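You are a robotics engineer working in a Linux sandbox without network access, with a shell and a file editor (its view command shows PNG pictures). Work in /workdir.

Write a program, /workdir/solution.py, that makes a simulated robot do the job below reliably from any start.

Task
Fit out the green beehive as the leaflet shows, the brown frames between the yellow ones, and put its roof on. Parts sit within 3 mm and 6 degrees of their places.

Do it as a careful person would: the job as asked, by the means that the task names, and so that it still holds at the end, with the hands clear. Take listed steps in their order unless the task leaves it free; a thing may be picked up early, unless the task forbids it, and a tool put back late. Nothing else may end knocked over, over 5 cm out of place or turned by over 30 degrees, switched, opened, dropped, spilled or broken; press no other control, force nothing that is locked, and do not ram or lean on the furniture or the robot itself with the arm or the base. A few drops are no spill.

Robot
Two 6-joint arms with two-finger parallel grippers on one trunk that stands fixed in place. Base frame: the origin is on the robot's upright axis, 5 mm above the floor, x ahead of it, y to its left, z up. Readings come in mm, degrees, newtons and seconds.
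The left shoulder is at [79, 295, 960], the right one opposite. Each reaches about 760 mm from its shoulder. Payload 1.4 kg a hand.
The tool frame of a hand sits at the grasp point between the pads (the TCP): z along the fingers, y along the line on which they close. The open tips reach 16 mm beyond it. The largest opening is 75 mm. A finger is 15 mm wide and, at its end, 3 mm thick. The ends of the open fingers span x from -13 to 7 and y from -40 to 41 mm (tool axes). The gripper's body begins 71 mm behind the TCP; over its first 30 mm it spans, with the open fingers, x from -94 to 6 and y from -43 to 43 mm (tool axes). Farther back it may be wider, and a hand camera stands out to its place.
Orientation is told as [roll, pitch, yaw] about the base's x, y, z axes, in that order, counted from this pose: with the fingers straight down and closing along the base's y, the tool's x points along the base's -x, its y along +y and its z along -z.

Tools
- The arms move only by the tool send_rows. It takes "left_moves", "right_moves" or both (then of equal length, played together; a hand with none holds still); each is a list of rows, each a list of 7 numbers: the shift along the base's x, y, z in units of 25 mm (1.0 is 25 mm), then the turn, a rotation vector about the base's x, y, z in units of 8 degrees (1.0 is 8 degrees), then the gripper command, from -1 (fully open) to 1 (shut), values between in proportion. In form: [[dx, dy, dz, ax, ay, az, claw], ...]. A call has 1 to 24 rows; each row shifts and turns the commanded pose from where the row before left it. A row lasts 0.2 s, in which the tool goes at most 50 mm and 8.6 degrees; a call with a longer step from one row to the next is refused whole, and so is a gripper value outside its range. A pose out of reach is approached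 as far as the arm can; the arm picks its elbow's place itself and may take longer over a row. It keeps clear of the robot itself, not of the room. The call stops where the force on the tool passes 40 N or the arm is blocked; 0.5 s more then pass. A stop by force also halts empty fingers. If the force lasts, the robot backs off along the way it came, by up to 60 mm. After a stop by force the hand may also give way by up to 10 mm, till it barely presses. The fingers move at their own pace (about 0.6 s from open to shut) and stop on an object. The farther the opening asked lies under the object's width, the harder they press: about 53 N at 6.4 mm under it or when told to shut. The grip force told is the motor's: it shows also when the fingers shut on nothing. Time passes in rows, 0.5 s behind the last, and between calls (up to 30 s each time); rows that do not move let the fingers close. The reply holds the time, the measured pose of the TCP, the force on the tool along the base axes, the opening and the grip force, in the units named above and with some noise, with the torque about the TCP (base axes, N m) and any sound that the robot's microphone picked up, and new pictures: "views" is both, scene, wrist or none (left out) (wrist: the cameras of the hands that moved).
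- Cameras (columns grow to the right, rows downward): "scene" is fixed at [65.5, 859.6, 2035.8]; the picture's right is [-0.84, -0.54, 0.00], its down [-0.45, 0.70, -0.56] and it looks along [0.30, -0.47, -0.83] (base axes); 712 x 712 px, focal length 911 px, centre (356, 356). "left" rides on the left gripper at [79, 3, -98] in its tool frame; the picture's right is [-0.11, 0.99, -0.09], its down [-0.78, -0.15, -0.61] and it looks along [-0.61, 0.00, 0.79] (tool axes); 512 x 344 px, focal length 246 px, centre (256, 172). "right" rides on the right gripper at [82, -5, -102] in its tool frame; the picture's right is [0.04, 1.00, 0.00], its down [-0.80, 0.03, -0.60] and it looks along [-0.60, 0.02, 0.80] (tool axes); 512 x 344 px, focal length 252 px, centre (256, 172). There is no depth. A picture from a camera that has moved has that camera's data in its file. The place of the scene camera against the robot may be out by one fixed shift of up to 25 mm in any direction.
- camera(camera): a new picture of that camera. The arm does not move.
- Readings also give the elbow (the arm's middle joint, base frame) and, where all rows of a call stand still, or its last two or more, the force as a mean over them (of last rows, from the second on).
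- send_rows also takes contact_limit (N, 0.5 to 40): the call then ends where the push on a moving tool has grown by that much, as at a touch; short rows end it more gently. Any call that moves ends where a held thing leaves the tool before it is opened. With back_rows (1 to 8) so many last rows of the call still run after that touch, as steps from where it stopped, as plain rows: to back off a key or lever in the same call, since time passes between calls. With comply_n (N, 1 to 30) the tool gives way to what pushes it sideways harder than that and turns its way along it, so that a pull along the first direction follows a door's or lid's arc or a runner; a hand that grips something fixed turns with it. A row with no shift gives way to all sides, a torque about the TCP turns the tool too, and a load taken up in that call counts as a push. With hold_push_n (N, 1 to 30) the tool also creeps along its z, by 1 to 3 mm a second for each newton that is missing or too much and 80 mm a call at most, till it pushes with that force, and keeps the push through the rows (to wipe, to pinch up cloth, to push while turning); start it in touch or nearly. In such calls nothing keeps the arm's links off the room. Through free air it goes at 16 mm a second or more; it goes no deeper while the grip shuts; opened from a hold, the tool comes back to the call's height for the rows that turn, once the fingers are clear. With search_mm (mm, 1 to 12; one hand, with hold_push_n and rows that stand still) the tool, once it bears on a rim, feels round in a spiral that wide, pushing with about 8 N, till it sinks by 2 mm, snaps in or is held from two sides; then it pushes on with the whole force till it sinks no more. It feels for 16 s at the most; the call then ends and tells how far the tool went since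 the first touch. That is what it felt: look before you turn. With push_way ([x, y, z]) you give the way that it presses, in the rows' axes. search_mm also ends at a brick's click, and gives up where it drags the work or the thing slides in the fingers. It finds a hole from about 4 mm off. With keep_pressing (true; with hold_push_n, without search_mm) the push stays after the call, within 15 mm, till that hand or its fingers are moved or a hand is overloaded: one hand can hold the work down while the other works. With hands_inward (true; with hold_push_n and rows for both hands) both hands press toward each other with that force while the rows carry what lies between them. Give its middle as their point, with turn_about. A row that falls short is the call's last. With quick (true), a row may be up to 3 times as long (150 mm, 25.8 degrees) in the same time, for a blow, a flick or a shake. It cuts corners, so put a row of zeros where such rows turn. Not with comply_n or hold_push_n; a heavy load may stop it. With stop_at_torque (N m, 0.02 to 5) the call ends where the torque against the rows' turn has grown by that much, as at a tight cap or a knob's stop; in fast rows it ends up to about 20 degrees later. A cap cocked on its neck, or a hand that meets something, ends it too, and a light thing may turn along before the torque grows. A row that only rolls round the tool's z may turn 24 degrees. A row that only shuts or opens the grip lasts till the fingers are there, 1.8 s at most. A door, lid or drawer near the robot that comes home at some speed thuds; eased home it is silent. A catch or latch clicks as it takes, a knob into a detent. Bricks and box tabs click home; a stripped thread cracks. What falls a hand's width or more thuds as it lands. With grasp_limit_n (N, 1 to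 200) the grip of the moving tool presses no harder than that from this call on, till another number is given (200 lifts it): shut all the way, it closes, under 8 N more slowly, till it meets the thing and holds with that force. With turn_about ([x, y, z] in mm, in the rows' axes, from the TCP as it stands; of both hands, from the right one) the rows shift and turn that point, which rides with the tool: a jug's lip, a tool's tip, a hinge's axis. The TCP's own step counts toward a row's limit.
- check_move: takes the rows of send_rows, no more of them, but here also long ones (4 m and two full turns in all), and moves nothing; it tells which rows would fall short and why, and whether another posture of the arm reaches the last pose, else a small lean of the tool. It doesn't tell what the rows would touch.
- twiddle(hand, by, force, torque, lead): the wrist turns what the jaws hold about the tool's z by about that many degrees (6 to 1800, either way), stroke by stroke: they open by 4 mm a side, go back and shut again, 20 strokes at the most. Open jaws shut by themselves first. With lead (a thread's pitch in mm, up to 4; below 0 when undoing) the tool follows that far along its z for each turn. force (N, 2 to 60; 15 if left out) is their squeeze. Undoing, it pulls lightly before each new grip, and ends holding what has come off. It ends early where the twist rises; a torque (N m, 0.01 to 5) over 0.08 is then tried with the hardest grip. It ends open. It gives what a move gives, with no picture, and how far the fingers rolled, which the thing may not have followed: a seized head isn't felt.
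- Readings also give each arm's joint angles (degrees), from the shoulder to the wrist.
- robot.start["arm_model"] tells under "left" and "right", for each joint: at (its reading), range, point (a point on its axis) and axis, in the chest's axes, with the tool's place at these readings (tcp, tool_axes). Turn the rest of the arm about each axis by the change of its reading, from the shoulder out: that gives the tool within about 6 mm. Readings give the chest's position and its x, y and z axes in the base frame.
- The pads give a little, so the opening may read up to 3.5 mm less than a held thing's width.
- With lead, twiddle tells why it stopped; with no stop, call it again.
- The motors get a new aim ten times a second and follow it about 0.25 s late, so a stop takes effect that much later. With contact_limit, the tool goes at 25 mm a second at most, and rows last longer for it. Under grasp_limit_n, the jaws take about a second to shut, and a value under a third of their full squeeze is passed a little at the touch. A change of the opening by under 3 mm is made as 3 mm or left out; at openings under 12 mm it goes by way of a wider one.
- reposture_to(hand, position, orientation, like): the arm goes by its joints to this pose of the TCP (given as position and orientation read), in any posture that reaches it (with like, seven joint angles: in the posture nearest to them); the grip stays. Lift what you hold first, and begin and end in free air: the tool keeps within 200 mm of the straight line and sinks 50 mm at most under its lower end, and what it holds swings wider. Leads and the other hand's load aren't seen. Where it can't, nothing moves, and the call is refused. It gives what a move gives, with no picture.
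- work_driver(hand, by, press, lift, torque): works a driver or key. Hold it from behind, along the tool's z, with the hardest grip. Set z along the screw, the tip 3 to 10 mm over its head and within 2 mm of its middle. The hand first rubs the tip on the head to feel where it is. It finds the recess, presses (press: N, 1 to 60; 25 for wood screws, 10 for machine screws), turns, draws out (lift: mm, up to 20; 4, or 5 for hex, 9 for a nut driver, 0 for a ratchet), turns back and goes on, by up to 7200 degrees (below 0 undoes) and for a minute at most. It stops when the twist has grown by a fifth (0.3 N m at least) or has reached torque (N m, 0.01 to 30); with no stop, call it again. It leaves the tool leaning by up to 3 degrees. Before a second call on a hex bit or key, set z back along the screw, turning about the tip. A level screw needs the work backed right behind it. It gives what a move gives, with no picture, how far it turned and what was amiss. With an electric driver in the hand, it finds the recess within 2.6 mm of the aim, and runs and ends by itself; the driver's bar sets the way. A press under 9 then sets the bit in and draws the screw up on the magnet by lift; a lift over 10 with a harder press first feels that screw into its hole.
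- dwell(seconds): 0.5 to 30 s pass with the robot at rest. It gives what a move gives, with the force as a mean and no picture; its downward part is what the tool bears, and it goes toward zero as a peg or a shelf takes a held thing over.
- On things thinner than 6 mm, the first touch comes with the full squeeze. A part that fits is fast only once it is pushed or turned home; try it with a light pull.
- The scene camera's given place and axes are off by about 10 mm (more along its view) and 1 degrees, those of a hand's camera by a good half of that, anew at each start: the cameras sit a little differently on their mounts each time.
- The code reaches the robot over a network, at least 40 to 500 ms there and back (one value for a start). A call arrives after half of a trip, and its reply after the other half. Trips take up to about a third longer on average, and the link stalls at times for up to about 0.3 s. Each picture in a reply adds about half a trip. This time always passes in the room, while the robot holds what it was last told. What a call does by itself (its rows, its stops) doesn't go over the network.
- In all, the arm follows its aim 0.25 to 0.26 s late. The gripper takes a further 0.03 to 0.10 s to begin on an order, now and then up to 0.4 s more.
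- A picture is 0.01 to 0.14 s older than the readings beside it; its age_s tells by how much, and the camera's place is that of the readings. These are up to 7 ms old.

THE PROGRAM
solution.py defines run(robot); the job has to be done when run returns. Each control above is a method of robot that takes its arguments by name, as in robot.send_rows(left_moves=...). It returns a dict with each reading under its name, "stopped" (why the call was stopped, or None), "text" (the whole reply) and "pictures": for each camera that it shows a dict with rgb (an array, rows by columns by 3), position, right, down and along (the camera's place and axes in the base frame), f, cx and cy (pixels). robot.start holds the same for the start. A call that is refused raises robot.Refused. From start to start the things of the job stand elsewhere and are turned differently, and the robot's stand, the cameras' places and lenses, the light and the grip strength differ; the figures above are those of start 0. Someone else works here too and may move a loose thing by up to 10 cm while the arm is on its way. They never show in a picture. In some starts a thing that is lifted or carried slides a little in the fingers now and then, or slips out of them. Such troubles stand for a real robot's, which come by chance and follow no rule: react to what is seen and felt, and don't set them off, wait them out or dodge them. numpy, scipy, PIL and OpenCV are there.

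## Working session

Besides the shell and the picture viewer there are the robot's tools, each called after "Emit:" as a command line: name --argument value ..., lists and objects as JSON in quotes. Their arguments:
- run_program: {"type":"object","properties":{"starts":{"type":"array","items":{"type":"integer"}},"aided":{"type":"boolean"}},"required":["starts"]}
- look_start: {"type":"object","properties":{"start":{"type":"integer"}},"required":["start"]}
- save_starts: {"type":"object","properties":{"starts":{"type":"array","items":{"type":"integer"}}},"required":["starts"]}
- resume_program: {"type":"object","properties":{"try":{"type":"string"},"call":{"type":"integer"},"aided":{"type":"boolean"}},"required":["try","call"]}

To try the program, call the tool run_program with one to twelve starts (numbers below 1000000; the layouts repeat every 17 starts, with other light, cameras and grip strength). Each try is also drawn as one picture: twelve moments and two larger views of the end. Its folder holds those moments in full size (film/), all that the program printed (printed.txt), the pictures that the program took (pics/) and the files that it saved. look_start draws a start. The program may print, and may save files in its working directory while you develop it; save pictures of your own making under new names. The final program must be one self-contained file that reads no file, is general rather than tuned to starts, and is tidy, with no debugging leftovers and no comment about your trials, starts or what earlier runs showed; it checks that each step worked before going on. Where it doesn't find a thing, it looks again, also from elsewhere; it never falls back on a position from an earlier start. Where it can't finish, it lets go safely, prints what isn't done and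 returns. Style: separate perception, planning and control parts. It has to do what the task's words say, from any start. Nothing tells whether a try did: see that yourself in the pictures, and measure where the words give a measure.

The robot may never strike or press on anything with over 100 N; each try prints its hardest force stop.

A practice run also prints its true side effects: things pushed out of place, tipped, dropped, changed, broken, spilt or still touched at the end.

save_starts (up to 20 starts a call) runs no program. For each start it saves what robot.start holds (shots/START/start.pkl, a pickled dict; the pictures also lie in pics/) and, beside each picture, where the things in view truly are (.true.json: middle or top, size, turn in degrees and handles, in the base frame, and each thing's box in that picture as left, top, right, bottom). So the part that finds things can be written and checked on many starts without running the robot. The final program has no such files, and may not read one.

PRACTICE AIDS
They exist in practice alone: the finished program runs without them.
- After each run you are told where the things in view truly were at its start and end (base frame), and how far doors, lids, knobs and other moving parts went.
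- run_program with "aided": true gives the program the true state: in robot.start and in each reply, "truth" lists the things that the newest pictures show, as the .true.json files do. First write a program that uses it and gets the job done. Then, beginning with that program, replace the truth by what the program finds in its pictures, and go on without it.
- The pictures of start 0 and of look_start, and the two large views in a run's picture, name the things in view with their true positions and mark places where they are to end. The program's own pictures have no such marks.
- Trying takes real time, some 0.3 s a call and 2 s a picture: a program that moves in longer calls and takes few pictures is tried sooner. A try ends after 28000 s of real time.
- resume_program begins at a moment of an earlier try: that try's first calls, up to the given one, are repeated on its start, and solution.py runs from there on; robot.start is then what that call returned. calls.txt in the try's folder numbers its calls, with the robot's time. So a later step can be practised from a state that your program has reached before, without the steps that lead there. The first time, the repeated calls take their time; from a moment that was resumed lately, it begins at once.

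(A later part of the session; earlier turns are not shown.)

```bash
cd /workdir; ls; wc -l src/*.py; cat env.sh; cat build.py
```

```text
bak
build.py
dev
env.sh
pics
runs
shots
solution.py
src
start0
tmp
   205 src/a_geometry.py
   222 src/b_shapes.py
   332 src/c_belief.py
   740 src/d_vision.py
   607 src/e_planning.py
   387 src/g_control.py
   369 src/h_job.py
  2862 total
export OMP_NUM_THREADS=1 OPENBLAS_NUM_THREADS=1
import sys,glob
s=''.join(open(f).read() for f in sorted(glob.glob('/workdir/src/*.py')))
open('/workdir/dev/sol.py','w').write(s)
if len(sys.argv)>1:
    for f in sys.argv[1:]:
        if f!='final': s+='\n\n'+open('/workdir/dev/'+f+'.py').read()
    open('/workdir/solution.py','w').write(s)
```

```bash
cd /workdir; cat src/g_control.py
```

```text
# ======================================================================================================
# Control
# ======================================================================================================

ROW_UNITS = np.array([25.0] * 3 + [8 * DEG] * 3)
MOST_ROWS = 24


class Setback(Exception):
    """Something did not go as planned, so the step has to be looked at anew."""


class Servo:
    """Learns where the soft, rubbing joints of an arm come to rest against their command."""

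    STIFFNESS = np.array([80, 80, 80, 10, 10, 10])  # N m for a radian
    FRICTION = np.array([0.35, 0.19, 0.19, 0.086, 0.089, 0.074])  # N m
    LOAD_FRICTION = np.array([0.1, 0.1, 0.1, 0.03, 0.03, 0.03])
    JERK = np.array([0.06, 0.1, 0.09, 0.16, 0.12, 0.12]) * DEG
    AIMING_ERROR = 0.7
    DRIFT = np.diag([1, 1, 1, 0.15 * DEG, 0.15 * DEG, 0.15 * DEG]) ** 2

    def __init__(self):
        self.belief = Belief()
        self.friction = self.belief.add(np.full(6, 0.08), 1)
        self.sag = self.belief.add(np.full(6, 0.06 * DEG), np.array([0, 0.13, 0.1, 0, 0, 0]) * DEG)
        self.drift = self.belief.add(np.zeros(6))
        self.weight = self.belief.add([0])
        self.load_middle = np.zeros(3)

    def bear(self, weight, middle=(0, 0, 0)):
        self.belief.fade(self.weight, 0, (0.25 * weight) ** 2)
        self.belief.mean[self.weight], self.load_middle = weight, np.asarray(middle, float)

    def let_drift(self, amount):
        """The robot's aim wanders off the sum of the rows, here by about so many mm."""
        self.belief.fade(self.drift, 1, self.DRIFT * amount ** 2)

    @staticmethod
    def _turns_for_tool(frames):
        """In columns: the turns of the joints that shift the tool along each axis, and turn it about each."""
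        return np.linalg.pinv(joint_twists(placed(-frames[6, :3, 3]) @ frames).T)

    @classmethod
    def scatter(cls, joints):
        """In columns: the chance errors with which a move ends, as turns of the joints."""
        return np.c_[np.diag(cls.JERK), cls.AIMING_ERROR * cls._turns_for_tool(link_frames(joints))[:, :3]]

    def _slopes(self, joints, ways):
        frames = link_frames(joints)
        levers = joint_twists(frames) @ np.r_[-Z, np.cross(Z, carry(frames[6], self.load_middle[None])[0])] / 1e3
        loads = np.abs(gravity_torques(frames) + levers * self.belief.mean[self.weight])
        lags = ways * (self.FRICTION + self.LOAD_FRICTION * loads) / self.STIFFNESS
        return np.c_[-np.diag(lags), np.eye(6), self._turns_for_tool(frames), levers / self.STIFFNESS]

    def aim(self, joints, ways, push):
        """The command that brings the joints, turning in these ways, to these angles and pushes the load down."""
        slopes = self._slopes(joints, ways)
        return joints - slopes @ self.belief.mean + slopes[:, self.weight] @ [push]

    def learn(self, joints, aim, ways):
        """Takes in where the joints that have turned in these ways through free air have come to rest."""
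        belief, went = self.belief, ways != 0
        slopes, scatter = self._slopes(joints, ways)[went], self.scatter(joints)[went]
        misses, noise = (joints - aim)[went] - slopes @ belief.mean, scatter @ scatter.T
        surprise = misses @ np.linalg.solve(slopes @ belief.cov @ slopes.T + noise, misses)
        belief.observe(slopes, misses, noise * max(1, (6 + surprise) / (6 + went.sum())))


def squares(matrices):
    return (matrices ** 2).sum((1, 2))


def eased(shares):
    return shares ** 2 * (3 - 2 * shares)


def paced(corners):
    """One set of joint angles for each row along a way, slow near its corners."""
    rows = []
    for first, last in zip(corners, corners[1:]):
        tools = link_frames(np.linspace(first, last, 9))[:, 6]
        steps = twist_of(inverse(tools[:-1]) @ tools[1:])
        count = 8 * max(length(steps[:, :3]).max() / 28, length(steps[:, 3:]).max() / (5 * DEG))
        shares = np.linspace(0, 1, 3 + int(max(count, np.abs(last - first).max() / (6 * DEG))))[1:, None]
        rows += list(first + (last - first) * eased(shares))
    return np.array(rows)


class Hand:
    """Moves one arm and its gripper, and keeps the world's postures up to date."""

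    ALLOWED_TURN = 1.2 * DEG

    def __init__(self, robot, world, arm):
        self.robot, self.world, self.arm, self.name = robot, world, arm, arm.hand
        self.servo = Servo()
        self.command, self.claw = read_tool(robot.start, self.name), -1.0
        arm.take_posture(Posture(read_joints(robot.start, self.name), FULL_GAP))
        arm.trust_reading()
        arm.camera_mount = inverse(placed(SHOULDERS[self.name]) @ self.command) \
            @ read_camera(robot.start['pictures'][self.name])

    @property
    def joints(self):
        return self.arm.posture.joints

    @property
    def gap(self):
        return self.arm.posture.gap

    def _read(self, reply):
        for name, arm in self.world.arms.items():
            joints = read_joints(reply, name)
            play = np.clip(arm.posture.play - (joints[0] - arm.posture.joints[0]) / arm.PLAY, -1, 1)
            strain = Servo.STIFFNESS * np.nan_to_num(joints - solve_joints(self.command)) * (not reply['stopped'])
            arm.take_posture(Posture(joints, reply[name + '_finger_gap'], play,
                                     strain if arm is self.arm else arm.posture.strain))

    def _rows(self, aims):
        poses = [self.command]
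        for pose in link_frames(np.clip(aims, JOINT_LOW - 4 * DEG * (np.arange(6) == 2), JOINT_HIGH))[:, 6]:
            step = twist_of(inverse(poses[-1]) @ pose) / ROW_UNITS
            poses += list(between(poses[-1], pose, 2 + int(max(length(step[:3]) / 1.9, length(step[3:]))))[1:])
        poses = np.array(poses)
        turns = Rotation.from_matrix(poses[1:, :3, :3] @ poses[:-1, :3, :3].swapaxes(1, 2)).as_rotvec()
        steps = np.c_[np.diff(poses[:, :3, 3], axis=0), turns] / ROW_UNITS
        return np.c_[steps, np.full(len(steps), self.claw)], poses[1:]

    def _send(self, aims):
        rows, poses = self._rows(np.vstack([aims, aims[-1]]))
        self.servo.let_drift(np.hypot(0.1, 0.004 * np.linalg.norm(rows[:, :3] * ROW_UNITS[:3])))
        for some in np.array_split(np.arange(len(rows)), -(-len(rows) // MOST_ROWS)):
            reply = self.robot.send_rows(**{self.name + '_moves': rows[some].tolist()})
            self.command = moved(twist_of(poses[some[-1]]))
            self._read(reply)
            if reply['stopped'] or any('out of reach' in key for key in reply):
                self._start_afresh(reply)
                raise Setback(f"the {self.name} arm was stopped: {reply['stopped'] or 'out of reach'}")

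    def _start_afresh(self, reply):
        """After a stop the robot's commanded pose is unknown, so it is set to where the tool is."""
        self.command = read_tool(reply, self.name)
        self.servo.let_drift(2)
        with suppress(self.robot.Refused):
            self._read(self.robot.reposture_to(hand=self.name, position=reply[self.name + '_position'],
                                               orientation=reply[self.name + '_orientation']))

    def follow(self, path, free=False, urge=0.0, pushes=0.0):
        """Goes through rows of joint angles, through `free` air or not.

        Each joint is led ahead by what its friction, give and play take; a sudden step needs less of that.
        """
        if not np.isfinite(path).all():
            raise Setback(f'the {self.name} arm does not reach')
        before, lead = self.joints, 1 if len(path) > 1 else 0.85
        aims, ways, marks, last_turns = [], np.zeros(6), before, before
        for joints, push in zip(path, np.broadcast_to(pushes, len(path))):
            going = np.abs(joints - marks) > 0.7 * Servo.JERK
            last_turns = np.where(going & ((joints - marks) * ways < 0), marks, last_turns)
            ways, marks = np.where(going, np.sign(joints - marks), ways), np.where(going, joints, marks)
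            aim = self.servo.aim(joints, lead * ways, push)
            aim += self.arm.GIVE * (self.arm.posture.strain - Servo.STIFFNESS * (joints - aim))
            aim[0] += abs(ways[0]) * (ways[0] + self.arm.posture.play) * self.arm.PLAY
            aims.append(aim + ways * urge)
        self._send(np.array(aims))
        if free:
            went = self.joints - last_turns
            sure = np.abs(went) > np.where(last_turns == before, 0.5 * Servo.JERK, 0.8 * DEG)
            self.servo.learn(self.joints, aims[-1], lead * np.where(sure, np.sign(went), ways * (last_turns == before)))

    def swing(self, corners):
        """Goes through free air by way of some postures."""
        self.follow(paced([self.joints, *corners]), free=True)

    def glide(self, tool, free=True):
        """Goes straight to a tool pose."""
        step = twist_of(inverse(self.arm.pose) @ tool)
        count = 4 + int(max(length(step[:3]) / 9, length(step[3:]) / (3 * DEG)))
        self.follow(self.arm.joints_for(self.arm.pose @ moved(step * eased(np.linspace(0, 1, count)[1:, None]))), free)

    def wriggle(self, tool, sway, push=0.0):
        """Goes to a tool pose, swaying by a twist so that a held part does not wedge. A push swells and fades."""
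        shares = np.linspace(0, 1, MOST_ROWS)[1:]
        twists = np.outer(shares, twist_of(inverse(self.arm.pose) @ tool)) + np.outer(np.sin(8 * np.pi * shares), sway)
        self.follow(self.arm.joints_for(self.arm.pose @ moved(twists)),
                    pushes=push * np.interp(shares, (0, 0.5, 0.75, 0.95), (0, 1, 1, 0)))

    def tug(self, tool):
        """Goes to a tool pose against a drag, by leading the joints ever farther ahead."""
        goal = ahead = self.arm.joints_for(tool)
        for _ in range(4):
            self.follow(np.linspace(self.joints, ahead, 12)[1:])
            if length((self.arm.pose - tool)[:3, 3]) < 6:
                return
            ahead = ahead + 0.7 * (goal - self.joints)

    def settle(self, tool, points, gauge, nudges=5):
        """Nudges the tool till the points that ride on it are near enough to where `tool` has them.

        The rows of `gauge` turn a miss into shares of what is allowed. Joints move in jerks, so each
        nudge moves as few as will do.
        """
        choices, urge = grid(*[(0, 1)] * 6)[:, None], np.zeros(6)
        for _ in range(nudges):
            before, pose = self.joints, self.arm.pose
            spots, axes = carry(pose, points), joint_twists(self.arm.frames(before))[:, 3:]
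            misses = np.r_[((carry(tool, points) - spots) @ gauge.T).ravel(),
                           twist_of(tool @ inverse(pose))[3:] / self.ALLOWED_TURN][:, None]
            slopes = np.c_[(self.arm.velocities(spots) @ gauge.T).reshape(6, -1), axes / self.ALLOWED_TURN].T * choices
            normal = slopes.swapaxes(1, 2) @ slopes
            turns = np.linalg.solve(normal + 1e-4 * np.trace(normal[-1]) * np.eye(6), slopes.swapaxes(1, 2) @ misses)
            left = squares(slopes @ turns - misses) + 0.3 * squares(slopes @ Servo.scatter(before))
            if np.abs(misses).max() < 1 or left.min() > 0.85 * left[0]:
                return
            turn = turns[left.argmin(), :, 0]
            self.follow((before + np.sign(turn) * np.maximum(np.abs(turn), 0.8 * Servo.JERK))[None], True, urge)
            trace('nudge', self, before, turn, urge, np.abs(misses).max())
            stuck = np.abs(self.joints - before) < 0.3 * np.abs(turn)
            urge = np.where(stuck, urge + 0.6 * Servo.JERK, 0)

    def relax(self):
        """Stops pressing on whatever the hand touches."""
        self.follow(self.joints[None])

    def set_gap(self, gap):
        self.claw = float(np.clip(1 - 2 * gap / FULL_GAP, -1, 1))
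        self.follow(np.tile(self.joints, (4, 1)))


def sway_of(part, axis):
    """The twist of the tool that turns a held part a little about one of its own axes."""
    return adjoint(part.local_pose) @ np.r_[0, 0, 0, axis * min(2.5 * DEG, 2 / part.shape.radius)]


def pull_out(hand, part, way, sway_axis):
    tool = placed(way) @ hand.arm.pose
    if sway_axis is None:
        hand.glide(tool)
    else:
        hand.wriggle(tool, sway_of(part, sway_axis))


class Insertion:
    """Brings a held part straight into its seat. Before each gate it lines the part up without touching.

    Offsets are told from the seat, along the two axes across the way in and along the way out.
    """

    STROKE, STEP = 6.0, 32.0

    def __init__(self, hand, part, seat, watch):
        self.hand, self.part, self.seat, self.watch = hand, part, seat, watch
        self.own_axes = np.array([X, np.cross(seat.way_out, X), seat.way_out])
        self.random = np.random.default_rng()

    @property
    def goal(self):
        return self.seat.pose_for(self.part, self.hand.world)

    @property
    def axes(self):
        return self.own_axes @ self.seat.pose(self.hand.world)[:3, :3].T

    def offsets(self, points):
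        return (carry(self.part.pose, points) - carry(self.goal, points)) @ self.axes.T

    def tool(self, left, aside=(0, 0)):
        return placed(np.r_[aside, left] @ self.axes) @ self.goal @ inverse(self.part.local_pose)

    def section(self, gate):
        """The corners, on the part, of the section that enters the gate."""
        heights = self.part.corners @ self.own_axes[2]
        return self.part.corners[heights < heights.mean()] + gate.depth * self.part.scale * self.own_axes[2]

    def run(self):
        if not self.seat.has_taken(self.part, self.hand.world):
            for gate in self.seat.gates:
                self._enter(gate)
        self._go_home()
        self._centre()

    def withdraw(self):
        way_out = self.seat.exit(self.hand.world)
        done = self.offsets(self.part.corners)[:, 2].min()
        pull_out(self.hand, self.part, unit(way_out) * max(length(way_out) - done, 0),
                 self.own_axes[1] if self.seat.guided else None)

    def _go_home(self):
        """The push grows as far as the seat bears it, unless it only shoves the hive along."""
        hive = self.hand.world['hive']
        place = hive.middle
        for push in [None] * (not self.seat.guided) + list(self.seat.pushes):
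            if push is None:
                self._advance(-1.5)
            else:
                self.hand.wriggle(self.tool(-2.5), sway_of(self.part, self.own_axes[1]), push)
            self.watch()
            trace(f'home {push}', self, self.part.corners)
            left = self.offsets(self.part.corners)[:, 2]
            if left.mean() + left.min() < 2.6:
                return
            if length(hive.middle - place) > 8:
                break
        raise Setback(f'the {self.part.name} does not go home')

    def _centre(self):
        """Brings a part with much play to the middle of its seat."""
        corners = self.part.corners
        for _ in range(3):
            if self.seat.guided or length(self.offsets(corners).mean(0) / (1.5, 1.5, 3)) < 1:
                return
            self.hand.settle(self.tool(0.5), carry(self.part.local_pose, corners), self.axes / [[0.9], [0.9], [1.5]])
            self.watch()
            trace('centred', self, corners)

    def _advance(self, left, aside=(0, 0)):
        start = self.offsets(self.part.corners)[:, 2].mean()
        for stop in np.linspace(start, left, 2 + int(max(start - left, 0) / self.STEP))[1:]:
            self.hand.glide(self.tool(stop, aside), free=stop > 0)
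            if length(self.offsets(self.part.corners).mean(0) - (*aside, max(stop, 0))) > 9:
                trace('caught', self, self.part.corners)
                raise Setback(f'the {self.part.name} catches on something')

    def _enter(self, gate):
        """Each stroke that fails makes it less likely that the gate is where the stroke went."""
        distance, section = gate.distance * self.part.scale, self.section(gate)
        hover = 4 + 0.012 * length(np.ptp(section, axis=0))
        places = self.random.standard_t(2, (300, 2)).clip(-6, 6) * 0.5 * min(gate.play)
        places, odds = np.vstack([(0, 0), places, -places]) + (0, gate.porch), np.ones(601)

        def fitting(aims):
            return np.exp(-(((places - aims) / gate.play) ** 4).sum(-1))

        for _ in range(9):
            aim = places[(fitting(places[:, None]) @ odds - length(places - places[0])).argmax()]
            self._advance(distance + hover, aim)
            self.watch()
            trace(f'hover {distance:.1f} aim {aim.round(1)}', self, section)
            stroke, aim = self._line_up(section, np.r_[aim, distance], hover, gate.play)
            trace(f'lined {aim.round(1)}', self, section)
            self._thrust(stroke, section, distance - 3)
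            self.watch()
            offsets = self.offsets(section)
            trace('stroke', self, section)
            astray = np.abs(offsets[:, :2].mean(0) - places[0]) > np.add(gate.play, 2.5)
            if offsets[:, 2].max() < distance - 1.8 and not astray.any():
                if gate.porch:
                    self.hand.glide(self.tool(offsets[:, 2].mean() - 1, (0, -2)), free=False)
                    trace('lowered', self, section)
                return
            odds *= 1 - 0.75 * fitting(aim)
        raise Setback(f'the {self.part.name} does not go in')

    def _thrust(self, stroke, section, enough):
        """Turns the joints by the stroke, and once more with some urge if friction has left them short."""
        goal = self.hand.joints + stroke
        for urge in (0, 3 * Servo.JERK):
            rest = (goal - self.hand.joints) * (stroke != 0)
            self.hand.follow(self.hand.joints + np.linspace(0, rest, 4)[1:], urge=urge)
            if self.offsets(section)[:, 2].max() < enough:
                return

    def _line_up(self, section, entry, hover, play):
        """Returns the turn of the joints that takes the section through the gate, and where it will enter."""
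        turn, drift = self._plain_stroke(carry(self.part.pose, section))
        across = np.c_[np.eye(2), drift]
        gauge = np.vstack([across / (0.4 * np.c_[play].T + 0.1), Z / 2.5]) @ self.axes
        self.hand.settle(self.tool(entry[2] + hover, entry[:2] - hover * drift),
                         carry(self.part.local_pose, section), gauge, 9)
        offset = self.offsets(section).mean(0) - entry * Z
        return turn * (offset[2] + self.STROKE), across @ offset

    def _plain_stroke(self, spots):
        """The turn of as few joints as will move the spots a mm inward, and how far they drift meanwhile."""
        choices = grid(*[(0, 1)] * 6)[1:, None]
        motions = self.hand.arm.velocities(spots) @ self.axes.T
        common = motions.mean(1)
        slopes = np.c_[common, 3 * (motions - common[:, None]).reshape(6, -1)].T * choices
        wanted = np.r_[-Z, np.zeros(spots.size)][:, None]
        turns = np.linalg.solve(slopes.swapaxes(1, 2) @ slopes + 250 * np.eye(6), slopes.swapaxes(1, 2) @ wanted)
        stray = slopes[:, :2] @ Servo.scatter(self.hand.joints)
        turn = turns[(12 * squares(slopes @ turns - wanted) + squares(stray) + 0.5 * squares(choices)).argmin(), :, 0]
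        motion = turn @ common
        return turn / -motion[2], motion[:2] / -motion[2]
```

```bash
cd /workdir; cat src/h_job.py
```

```text
# ======================================================================================================
# The job
# ======================================================================================================

# Postures of the left arm; those of the right arm are their mirror images.
REST = np.array([45, 0, 100, 78, 0, 0]) * DEG
SURVEY = np.array([(38, 10, 90, 78, 0, 10), (8, 10, 90, 78, 0, -6), (-24, 10, 90, 84, 0, 0), (-42, 26, 66, 80, 6, 0),
                   (-14, 38, 52, 70, -8, -8), (-12, 38, 50, 80, -10, 70), (14, 38, 52, 70, 8, 8),
                   (24, 38, 50, 80, 12, -70), (-14, 38, 50, 80, 12, -60)]) * DEG


def mirrored(joints, arm):
    side = SIDES[arm.hand]
    return joints * (side, 1, 1, 1, side, side)


def trace(*args):
    pass


class Job:
    """Goes through the leaflet's steps."""

    ATTEMPTS = 8

    def __init__(self, robot):
        self.world = world = World()
        self.hands = {arm: Hand(robot, world, arm) for arm in world.arms.values()}
        self.eyes, self.planner = Eyes(robot, world), Planner(world)
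        self.seated, self.attempts = {}, dict.fromkeys(SEATS, 0)
        self.obscure = set()  # things that the cameras make out neither where they should be nor elsewhere

    def run(self):
        with suppress(Setback):
            self.survey()
        self.planner.first_poses = {thing: thing.pose for thing in self.world.known() if thing.parent is None}
        order = self.planner.order()
        while seats := [seat for seat in order if seat not in self.seated]:
            if self.attempts[seats[0]] == self.ATTEMPTS:
                print('Not done:', ', '.join(seat.part for seat in seats))
                break
            self.attempt(seats[0])
        self.clear_hands()

    def attempt(self, seat):
        self.attempts[seat] += 1
        try:
            self.take_stock(seat)
            self.fit(seat)
        except Setback as setback:
            print(f'Setback: {setback}.')
            trace('SETBACK', setback)
        for arm, hand in self.hands.items():
            part = self.world.held_by(arm)
            if part and hand.gap < 1.2:
                hand.servo.bear(0)
                self.world.let_fall(part)
                part.misses += 1
        with suppress(Setback):
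            self.review()

    def clear_hands(self):
        for arm in sorted(self.hands, key=lambda arm: not self.world.held_by(arm)) * 3:
            with suppress(Setback):
                self.free_hand(arm)
        for arm in list(self.hands) * 2:
            with suppress(Setback):
                self.park(arm)

    # ---- looking

    def survey(self):
        inventory, pictures = Inventory(self.eyes), []
        for round_number, least_share in enumerate((0.58, 0.55, 0.5)):
            shots = [shot for hand in self.hands.values() for shot in self.tour(hand, again=round_number > 0)]
            pictures += [self.eyes.develop(shot) for shot in shots + [self.eyes.shoot('scene')]]
            inventory.complete(pictures, least_share)
            trace('survey', inventory.missing())
            if not inventory.missing():
                return

    def tour(self, hand, again):
        """Pictures from high above the table. The first ones, with open fingers, tell how the camera sits."""
        arm, shots = hand.arm, []
        changes = again * self.planner.random.uniform(-1, 1, SURVEY.shape) * (12, 0, 0, 6, 8, 35) * DEG
        for joints in mirrored(SURVEY + changes, arm):
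            if len(shots) == 4 and not again:
                arm.camera_mount = find_camera_mount(shots, arm.camera_mount)
                hand.set_gap(4)
            hand.swing([joints])
            shots.append(self.eyes.shoot(arm.hand))
        hand.swing([mirrored(REST, arm)])
        return shots

    def candidates(self, seat):
        parts = [part for part in self.world.named(seat.part) if part not in self.seated.values()]
        return [part for part in parts if part.parent in self.hands] or parts

    def is_amiss(self, thing, times=1):
        return thing.misses >= times and thing not in self.obscure

    def take_stock(self, seat):
        """Finds out what has become of the things that a step needs."""
        for arm in self.hands:
            if self.world.held_by(arm) not in self.candidates(seat):
                self.free_hand(arm)
        for part in [self.world[seat.host]] + self.candidates(seat):
            if not part.known:
                raise Setback(f'the {part.name} was not found')
            for thing in reversed(part.stack):
                if self.is_amiss(thing) and not self.seek(thing):
                    if thing is part and thing.parent not in self.hands and thing not in self.seated.values():
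                        raise Setback(f'the {thing.name} is lost')
                    self.obscure.add(thing)

    def review(self):
        """Looks closely at the fitted parts that seem out of place. Those that are have to be fitted again."""
        if any(part and not HANDLING[part.name].stands for part in map(self.world.held_by, self.hands)):
            return
        for seat, part in list(self.seated.items()):
            if self.is_amiss(part, 2) or not seat.holds(part, self.world):
                if not self.seek(part):
                    print(f'The {part.name} cannot be made out in its place, nor elsewhere.')
                    self.obscure.add(part)
                trace('seated', part, seat, self.world)
                if not seat.holds(part, self.world):
                    print(f'Setback: the {part.name} does not sit right.')
                    trace('SETBACK', f'the {part.name} does not sit right')
                    del self.seated[seat]

    def seek(self, thing):
        """Looks from several sides for a thing that may not be where it was. Returns whether it was found."""
        world, pictures = self.world, []
        seat = next((seat for seat, part in self.seated.items() if part is thing), None)
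        loose = thing.parent not in self.hands
        for arm in sorted(set(self.hands) - {thing.parent},
                          key=lambda arm: (bool(world.held_by(arm)), length(thing.middle - arm.foot.pose[:3, 3]))):
            if loose:
                self.park(world.other(arm))
            for joints in self.planner.viewpoints(arm, thing.middle):
                with suppress(Setback):
                    self.travel(arm, joints)
                    pictures.append(self.eyes.picture(arm.hand))
            support = self.eyes.examine(thing, pictures, seat)
            found = support.share > 0.55 or seat and not support.under(0.45) \
                or loose and self.eyes.search(thing, pictures + [self.eyes.picture('scene')], 60 * len(pictures) + 20)
            trace('sought', thing.name, f'{support.share:.2f}/{support.expected:.0f}', found, thing.middle.round())
            if found:
                thing.misses = 0
                return True
        return False

    def confirm(self, arms, *things):
        """Looks with the arms' cameras and makes sure that the things are about where they were."""
        places = {each: each.middle for thing in things for each in thing.stack}
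        self.eyes.look(arms, list(places))
        for thing in things:
            if self.is_amiss(thing) or length(thing.middle - places[thing]) > 20:
                raise Setback(f'the {thing.name} is not where it was')

    # ---- moving

    def way(self, arm, joints):
        load = self.world.held_by(arm)
        room = Room(self.world, arm, arm.posture.gap, load and (load, load.local_pose), in_transit=True)
        for margin in (24, 15, 8) * bool(np.isfinite(joints).all()):
            corners = find_path(room, arm.posture.joints, joints, self.planner.random, margin)
            if corners:
                return corners
        raise Setback(f'no free way for the {arm.hand} arm')

    def travel(self, arm, joints):
        self.hands[arm].swing(self.way(arm, joints)[1:])

    def approach(self, arm, tool):
        """Travels to a tool pose, with a stop short of it to see whether the table is still as it was."""
        goal = arm.joints_for(tool)
        self.eyes.check_table()
        corners = short_of_end(self.way(arm, goal), 110)
        if len(corners) > 1:
            places = {thing: thing.middle for thing in self.world.known() if thing.parent is None}
            self.hands[arm].swing(corners[1:])
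            self.eyes.look([arm])
            self.eyes.check_table()
            for thing, place in places.items():
                if length(thing.middle - place) > 20:
                    raise Setback(f'the {thing.name} has been moved')
        self.travel(arm, goal)

    def park(self, arm):
        if length(arm.posture.joints - mirrored(REST, arm)) > 5 * DEG:
            self.travel(arm, mirrored(REST, arm))

    # ---- handling

    def fit(self, seat):
        parts = self.candidates(seat)
        self.keep_hive_in_reach()
        for _ in range(5):
            move = self.planner.next_move(parts, seat) or self.making_room(parts[0], seat)
            if move is None:
                break
            self.carry_out(move)
            if move.seat:
                return
            parts = [move.part] if move.part in parts else parts
        raise Setback(f'no way to bring the {seat.part} to its place')

    def keep_hive_in_reach(self):
        """Of all parts the roof needs the most reach, and the hive can be hauled only while it is open."""
        hive, roof = self.world['hive'], self.world['roof']
        rating = partial(self.planner.placing_cost, roof, SEATS[-1])
        if roof.known and not any(map(self.world.held_by, self.hands)) and rating() > 4:
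            move = self.planner.haul([hive], rating)
            if move:
                self.carry_out(move)

    def making_room(self, part, seat):
        """A Move that hauls something nearer or out of the way, or None."""
        if part.parent in self.hands:
            return self.planner.put_away(part) if HANDLING[part.name].stands else None
        rating, spot = max((partial(self.planner.picking_cost, part), part.middle),
                           (partial(self.planner.placing_cost, part, seat), seat.pose(self.world)[:3, 3]),
                           key=lambda pair: pair[0]())
        things = sorted((thing for thing in self.world.known() if thing.parent is None),
                        key=lambda thing: length(thing.middle - spot) - thing.shape.radius)
        return self.planner.haul(things[:3], rating)

    def carry_out(self, move):
        part, arm = move.part, move.grip.arm
        trace('move', move)
        try:
            self.park(self.world.other(arm))
            if move.hauled:
                return self.haul(part, move)
            if part.parent is not arm:
                self.pick(part, move)
            deliver = self.insert if move.seat else self.hand_over if move.taker else self.set_down
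            return deliver(part, move)
        except Setback:
            self.planner.failures.append(move)
            raise

    def free_hand(self, arm):
        part = self.world.held_by(arm)
        if part:
            self.carry_out(self.planner.put_away(part))

    def take_hold(self, part, grip, rising):
        arm, hand = grip.arm, self.hands[grip.arm]
        gap = self.planner.opening(grip, part)
        pads = PAD_MIDDLE + grid((-8, 8), (-grip.width / 2, grip.width / 2), [0])
        hand.set_gap(gap)
        self.approach(arm, backed_off(part.pose @ grip.tool, 45 if rising else 70, rising))
        self.confirm([arm], part)
        for distance, slack in ((22, (3, 0.2 * (gap - grip.width), 5)), (0, (1.3, 0.8, 1.5))):
            hand.glide(backed_off(part.pose @ grip.tool, distance, rising))
            self.confirm([arm], part)
            tool = backed_off(part.pose @ grip.tool, distance, rising)
            hand.settle(tool, pads, tool[:3, :3].T / np.c_[slack].T)
        trace('before grasp', part, grip)
        hand.set_gap(0)
        if abs(hand.gap - grip.width + 1) > 4 or hand.gap < 1.2:
            hand.set_gap(gap)
            hand.glide(backed_off(arm.pose, 45, rising))
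            raise Setback(f'the {part.name} is not between the fingers')
        # The pads bring the part to their middle and turn it parallel to themselves.
        slid = twist_of(inverse(arm.pose) @ part.pose @ grip.tool) * (1, 0, 1, 0, 1, 0)
        part.put(arm.pose @ moved(slid) @ inverse(grip.tool), (1, 0.5, 1, 1, 1.5, 1), arm, arm.pose)
        hand.servo.bear(HANDLING[part.name].weight, carry(part.local_pose, part.shape.core[None])[0])

    def let_go(self, arm, part, host, rising=1):
        hand = self.hands[arm]
        gap = self.planner.opening(Grip(arm, inverse(part.pose) @ arm.pose, hand.gap), part)
        hand.servo.bear(0)
        hand.relax()
        hand.set_gap(gap)
        if part.parent is arm:
            part.put(part.pose, (1, 1, 1.5, 1, 1, 1), host, placed(part.middle))
        hand.glide(backed_off(arm.pose, 45 if rising else 70, rising))

    def pick(self, part, move):
        """Takes hold of a part and lifts it, unless it only needs pushing home."""
        arm, lift, hosts = move.grip.arm, self.planner.lift(part), part.stack[1:]
        self.take_hold(part, move.grip, 1)
        if not (move.seat and move.seat.has_taken(part, self.world)):
            pull_out(self.hands[arm], part, lift, Z if 'slide' in part.name else None)
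        for thing in hosts + [part]:
            thing.stir(1.5)
        self.confirm([arm], part)
        trace('lifted', part, move.grip)

    def haul(self, thing, move):
        arm = move.grip.arm
        self.take_hold(thing, move.grip, 1)
        del self.planner.first_poses[thing]
        try:
            self.hands[arm].tug(move.pose @ inverse(thing.local_pose))
        finally:
            self.let_go(arm, thing, None)
            thing.put(moved(twist_of(thing.pose) * (1, 1, 0, 0, 0, 1)), (4, 4, 0, 0, 0, 3))
        self.confirm([arm], thing)
        trace('hauled', (twist_of(inverse(move.pose) @ thing.pose) / np.repeat((1, DEG), 3)).round(1))

    def bring(self, part, pose):
        self.approach(part.parent, pose @ inverse(part.local_pose))
        part.stir(1)

    def post_lookout(self, move):
        """Brings the idle arm's camera to where it can watch. Returns that arm in a list, or an empty list."""
        idle, joints = self.world.other(move.grip.arm), self.planner.lookout(move)
        trace('lookout', joints is not None and (joints / DEG).round())
        if joints is not None:
            with suppress(Setback):
                self.hands[idle].set_gap(4)
                self.travel(idle, joints)
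                return [idle]
        return []

    def insert(self, part, move):
        world, arm, seat, host = self.world, part.parent, move.seat, self.world[move.seat.host]
        if not seat.has_taken(part, world):
            self.bring(part, placed(seat.exit(world)) @ move.pose)
            self.eyes.look([arm], [part] + host.stack)
        watchers = [arm] + self.post_lookout(move)

        def watch():
            part.stir(0.3)
            for thing in host.stack:
                thing.stir(0.2 if thing.parent else 0.6)
            self.confirm(watchers, part, host.stack[-1])

        insertion = Insertion(self.hands[arm], part, seat, watch)
        watch()
        try:
            insertion.run()
        except Setback:
            # Pulling a tight part out again would lift its host.
            if not (seat.tight and seat.has_taken(part, world)):
                insertion.withdraw()
                raise
        self.let_go(arm, part, host)
        host.stack[-1].stir(0.6)
        part.misses = 2 * self.eyes.examine(part, [self.eyes.picture(each.hand) for each in watchers], seat).under(0.45)
        trace('seated', part, seat, world)
        self.seated[seat] = part

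    def set_down(self, part, move):
        arm = part.parent
        self.bring(part, placed(Planner.SET_DOWN) @ move.pose)
        self.eyes.look([arm], [part])
        self.hands[arm].glide(placed(-2.5 * Z) @ move.pose @ inverse(part.local_pose), free=False)
        self.let_go(arm, part, None)
        self.confirm([arm], part)

    def hand_over(self, part, move):
        giver = part.parent
        self.bring(part, move.pose)
        self.confirm([giver], part)
        self.take_hold(part, move.taker, 0)
        self.let_go(giver, part, None, 0)
        part.stir(1.5)
        self.confirm([move.taker.arm], part)


def run(robot):
    Job(robot).run()
```

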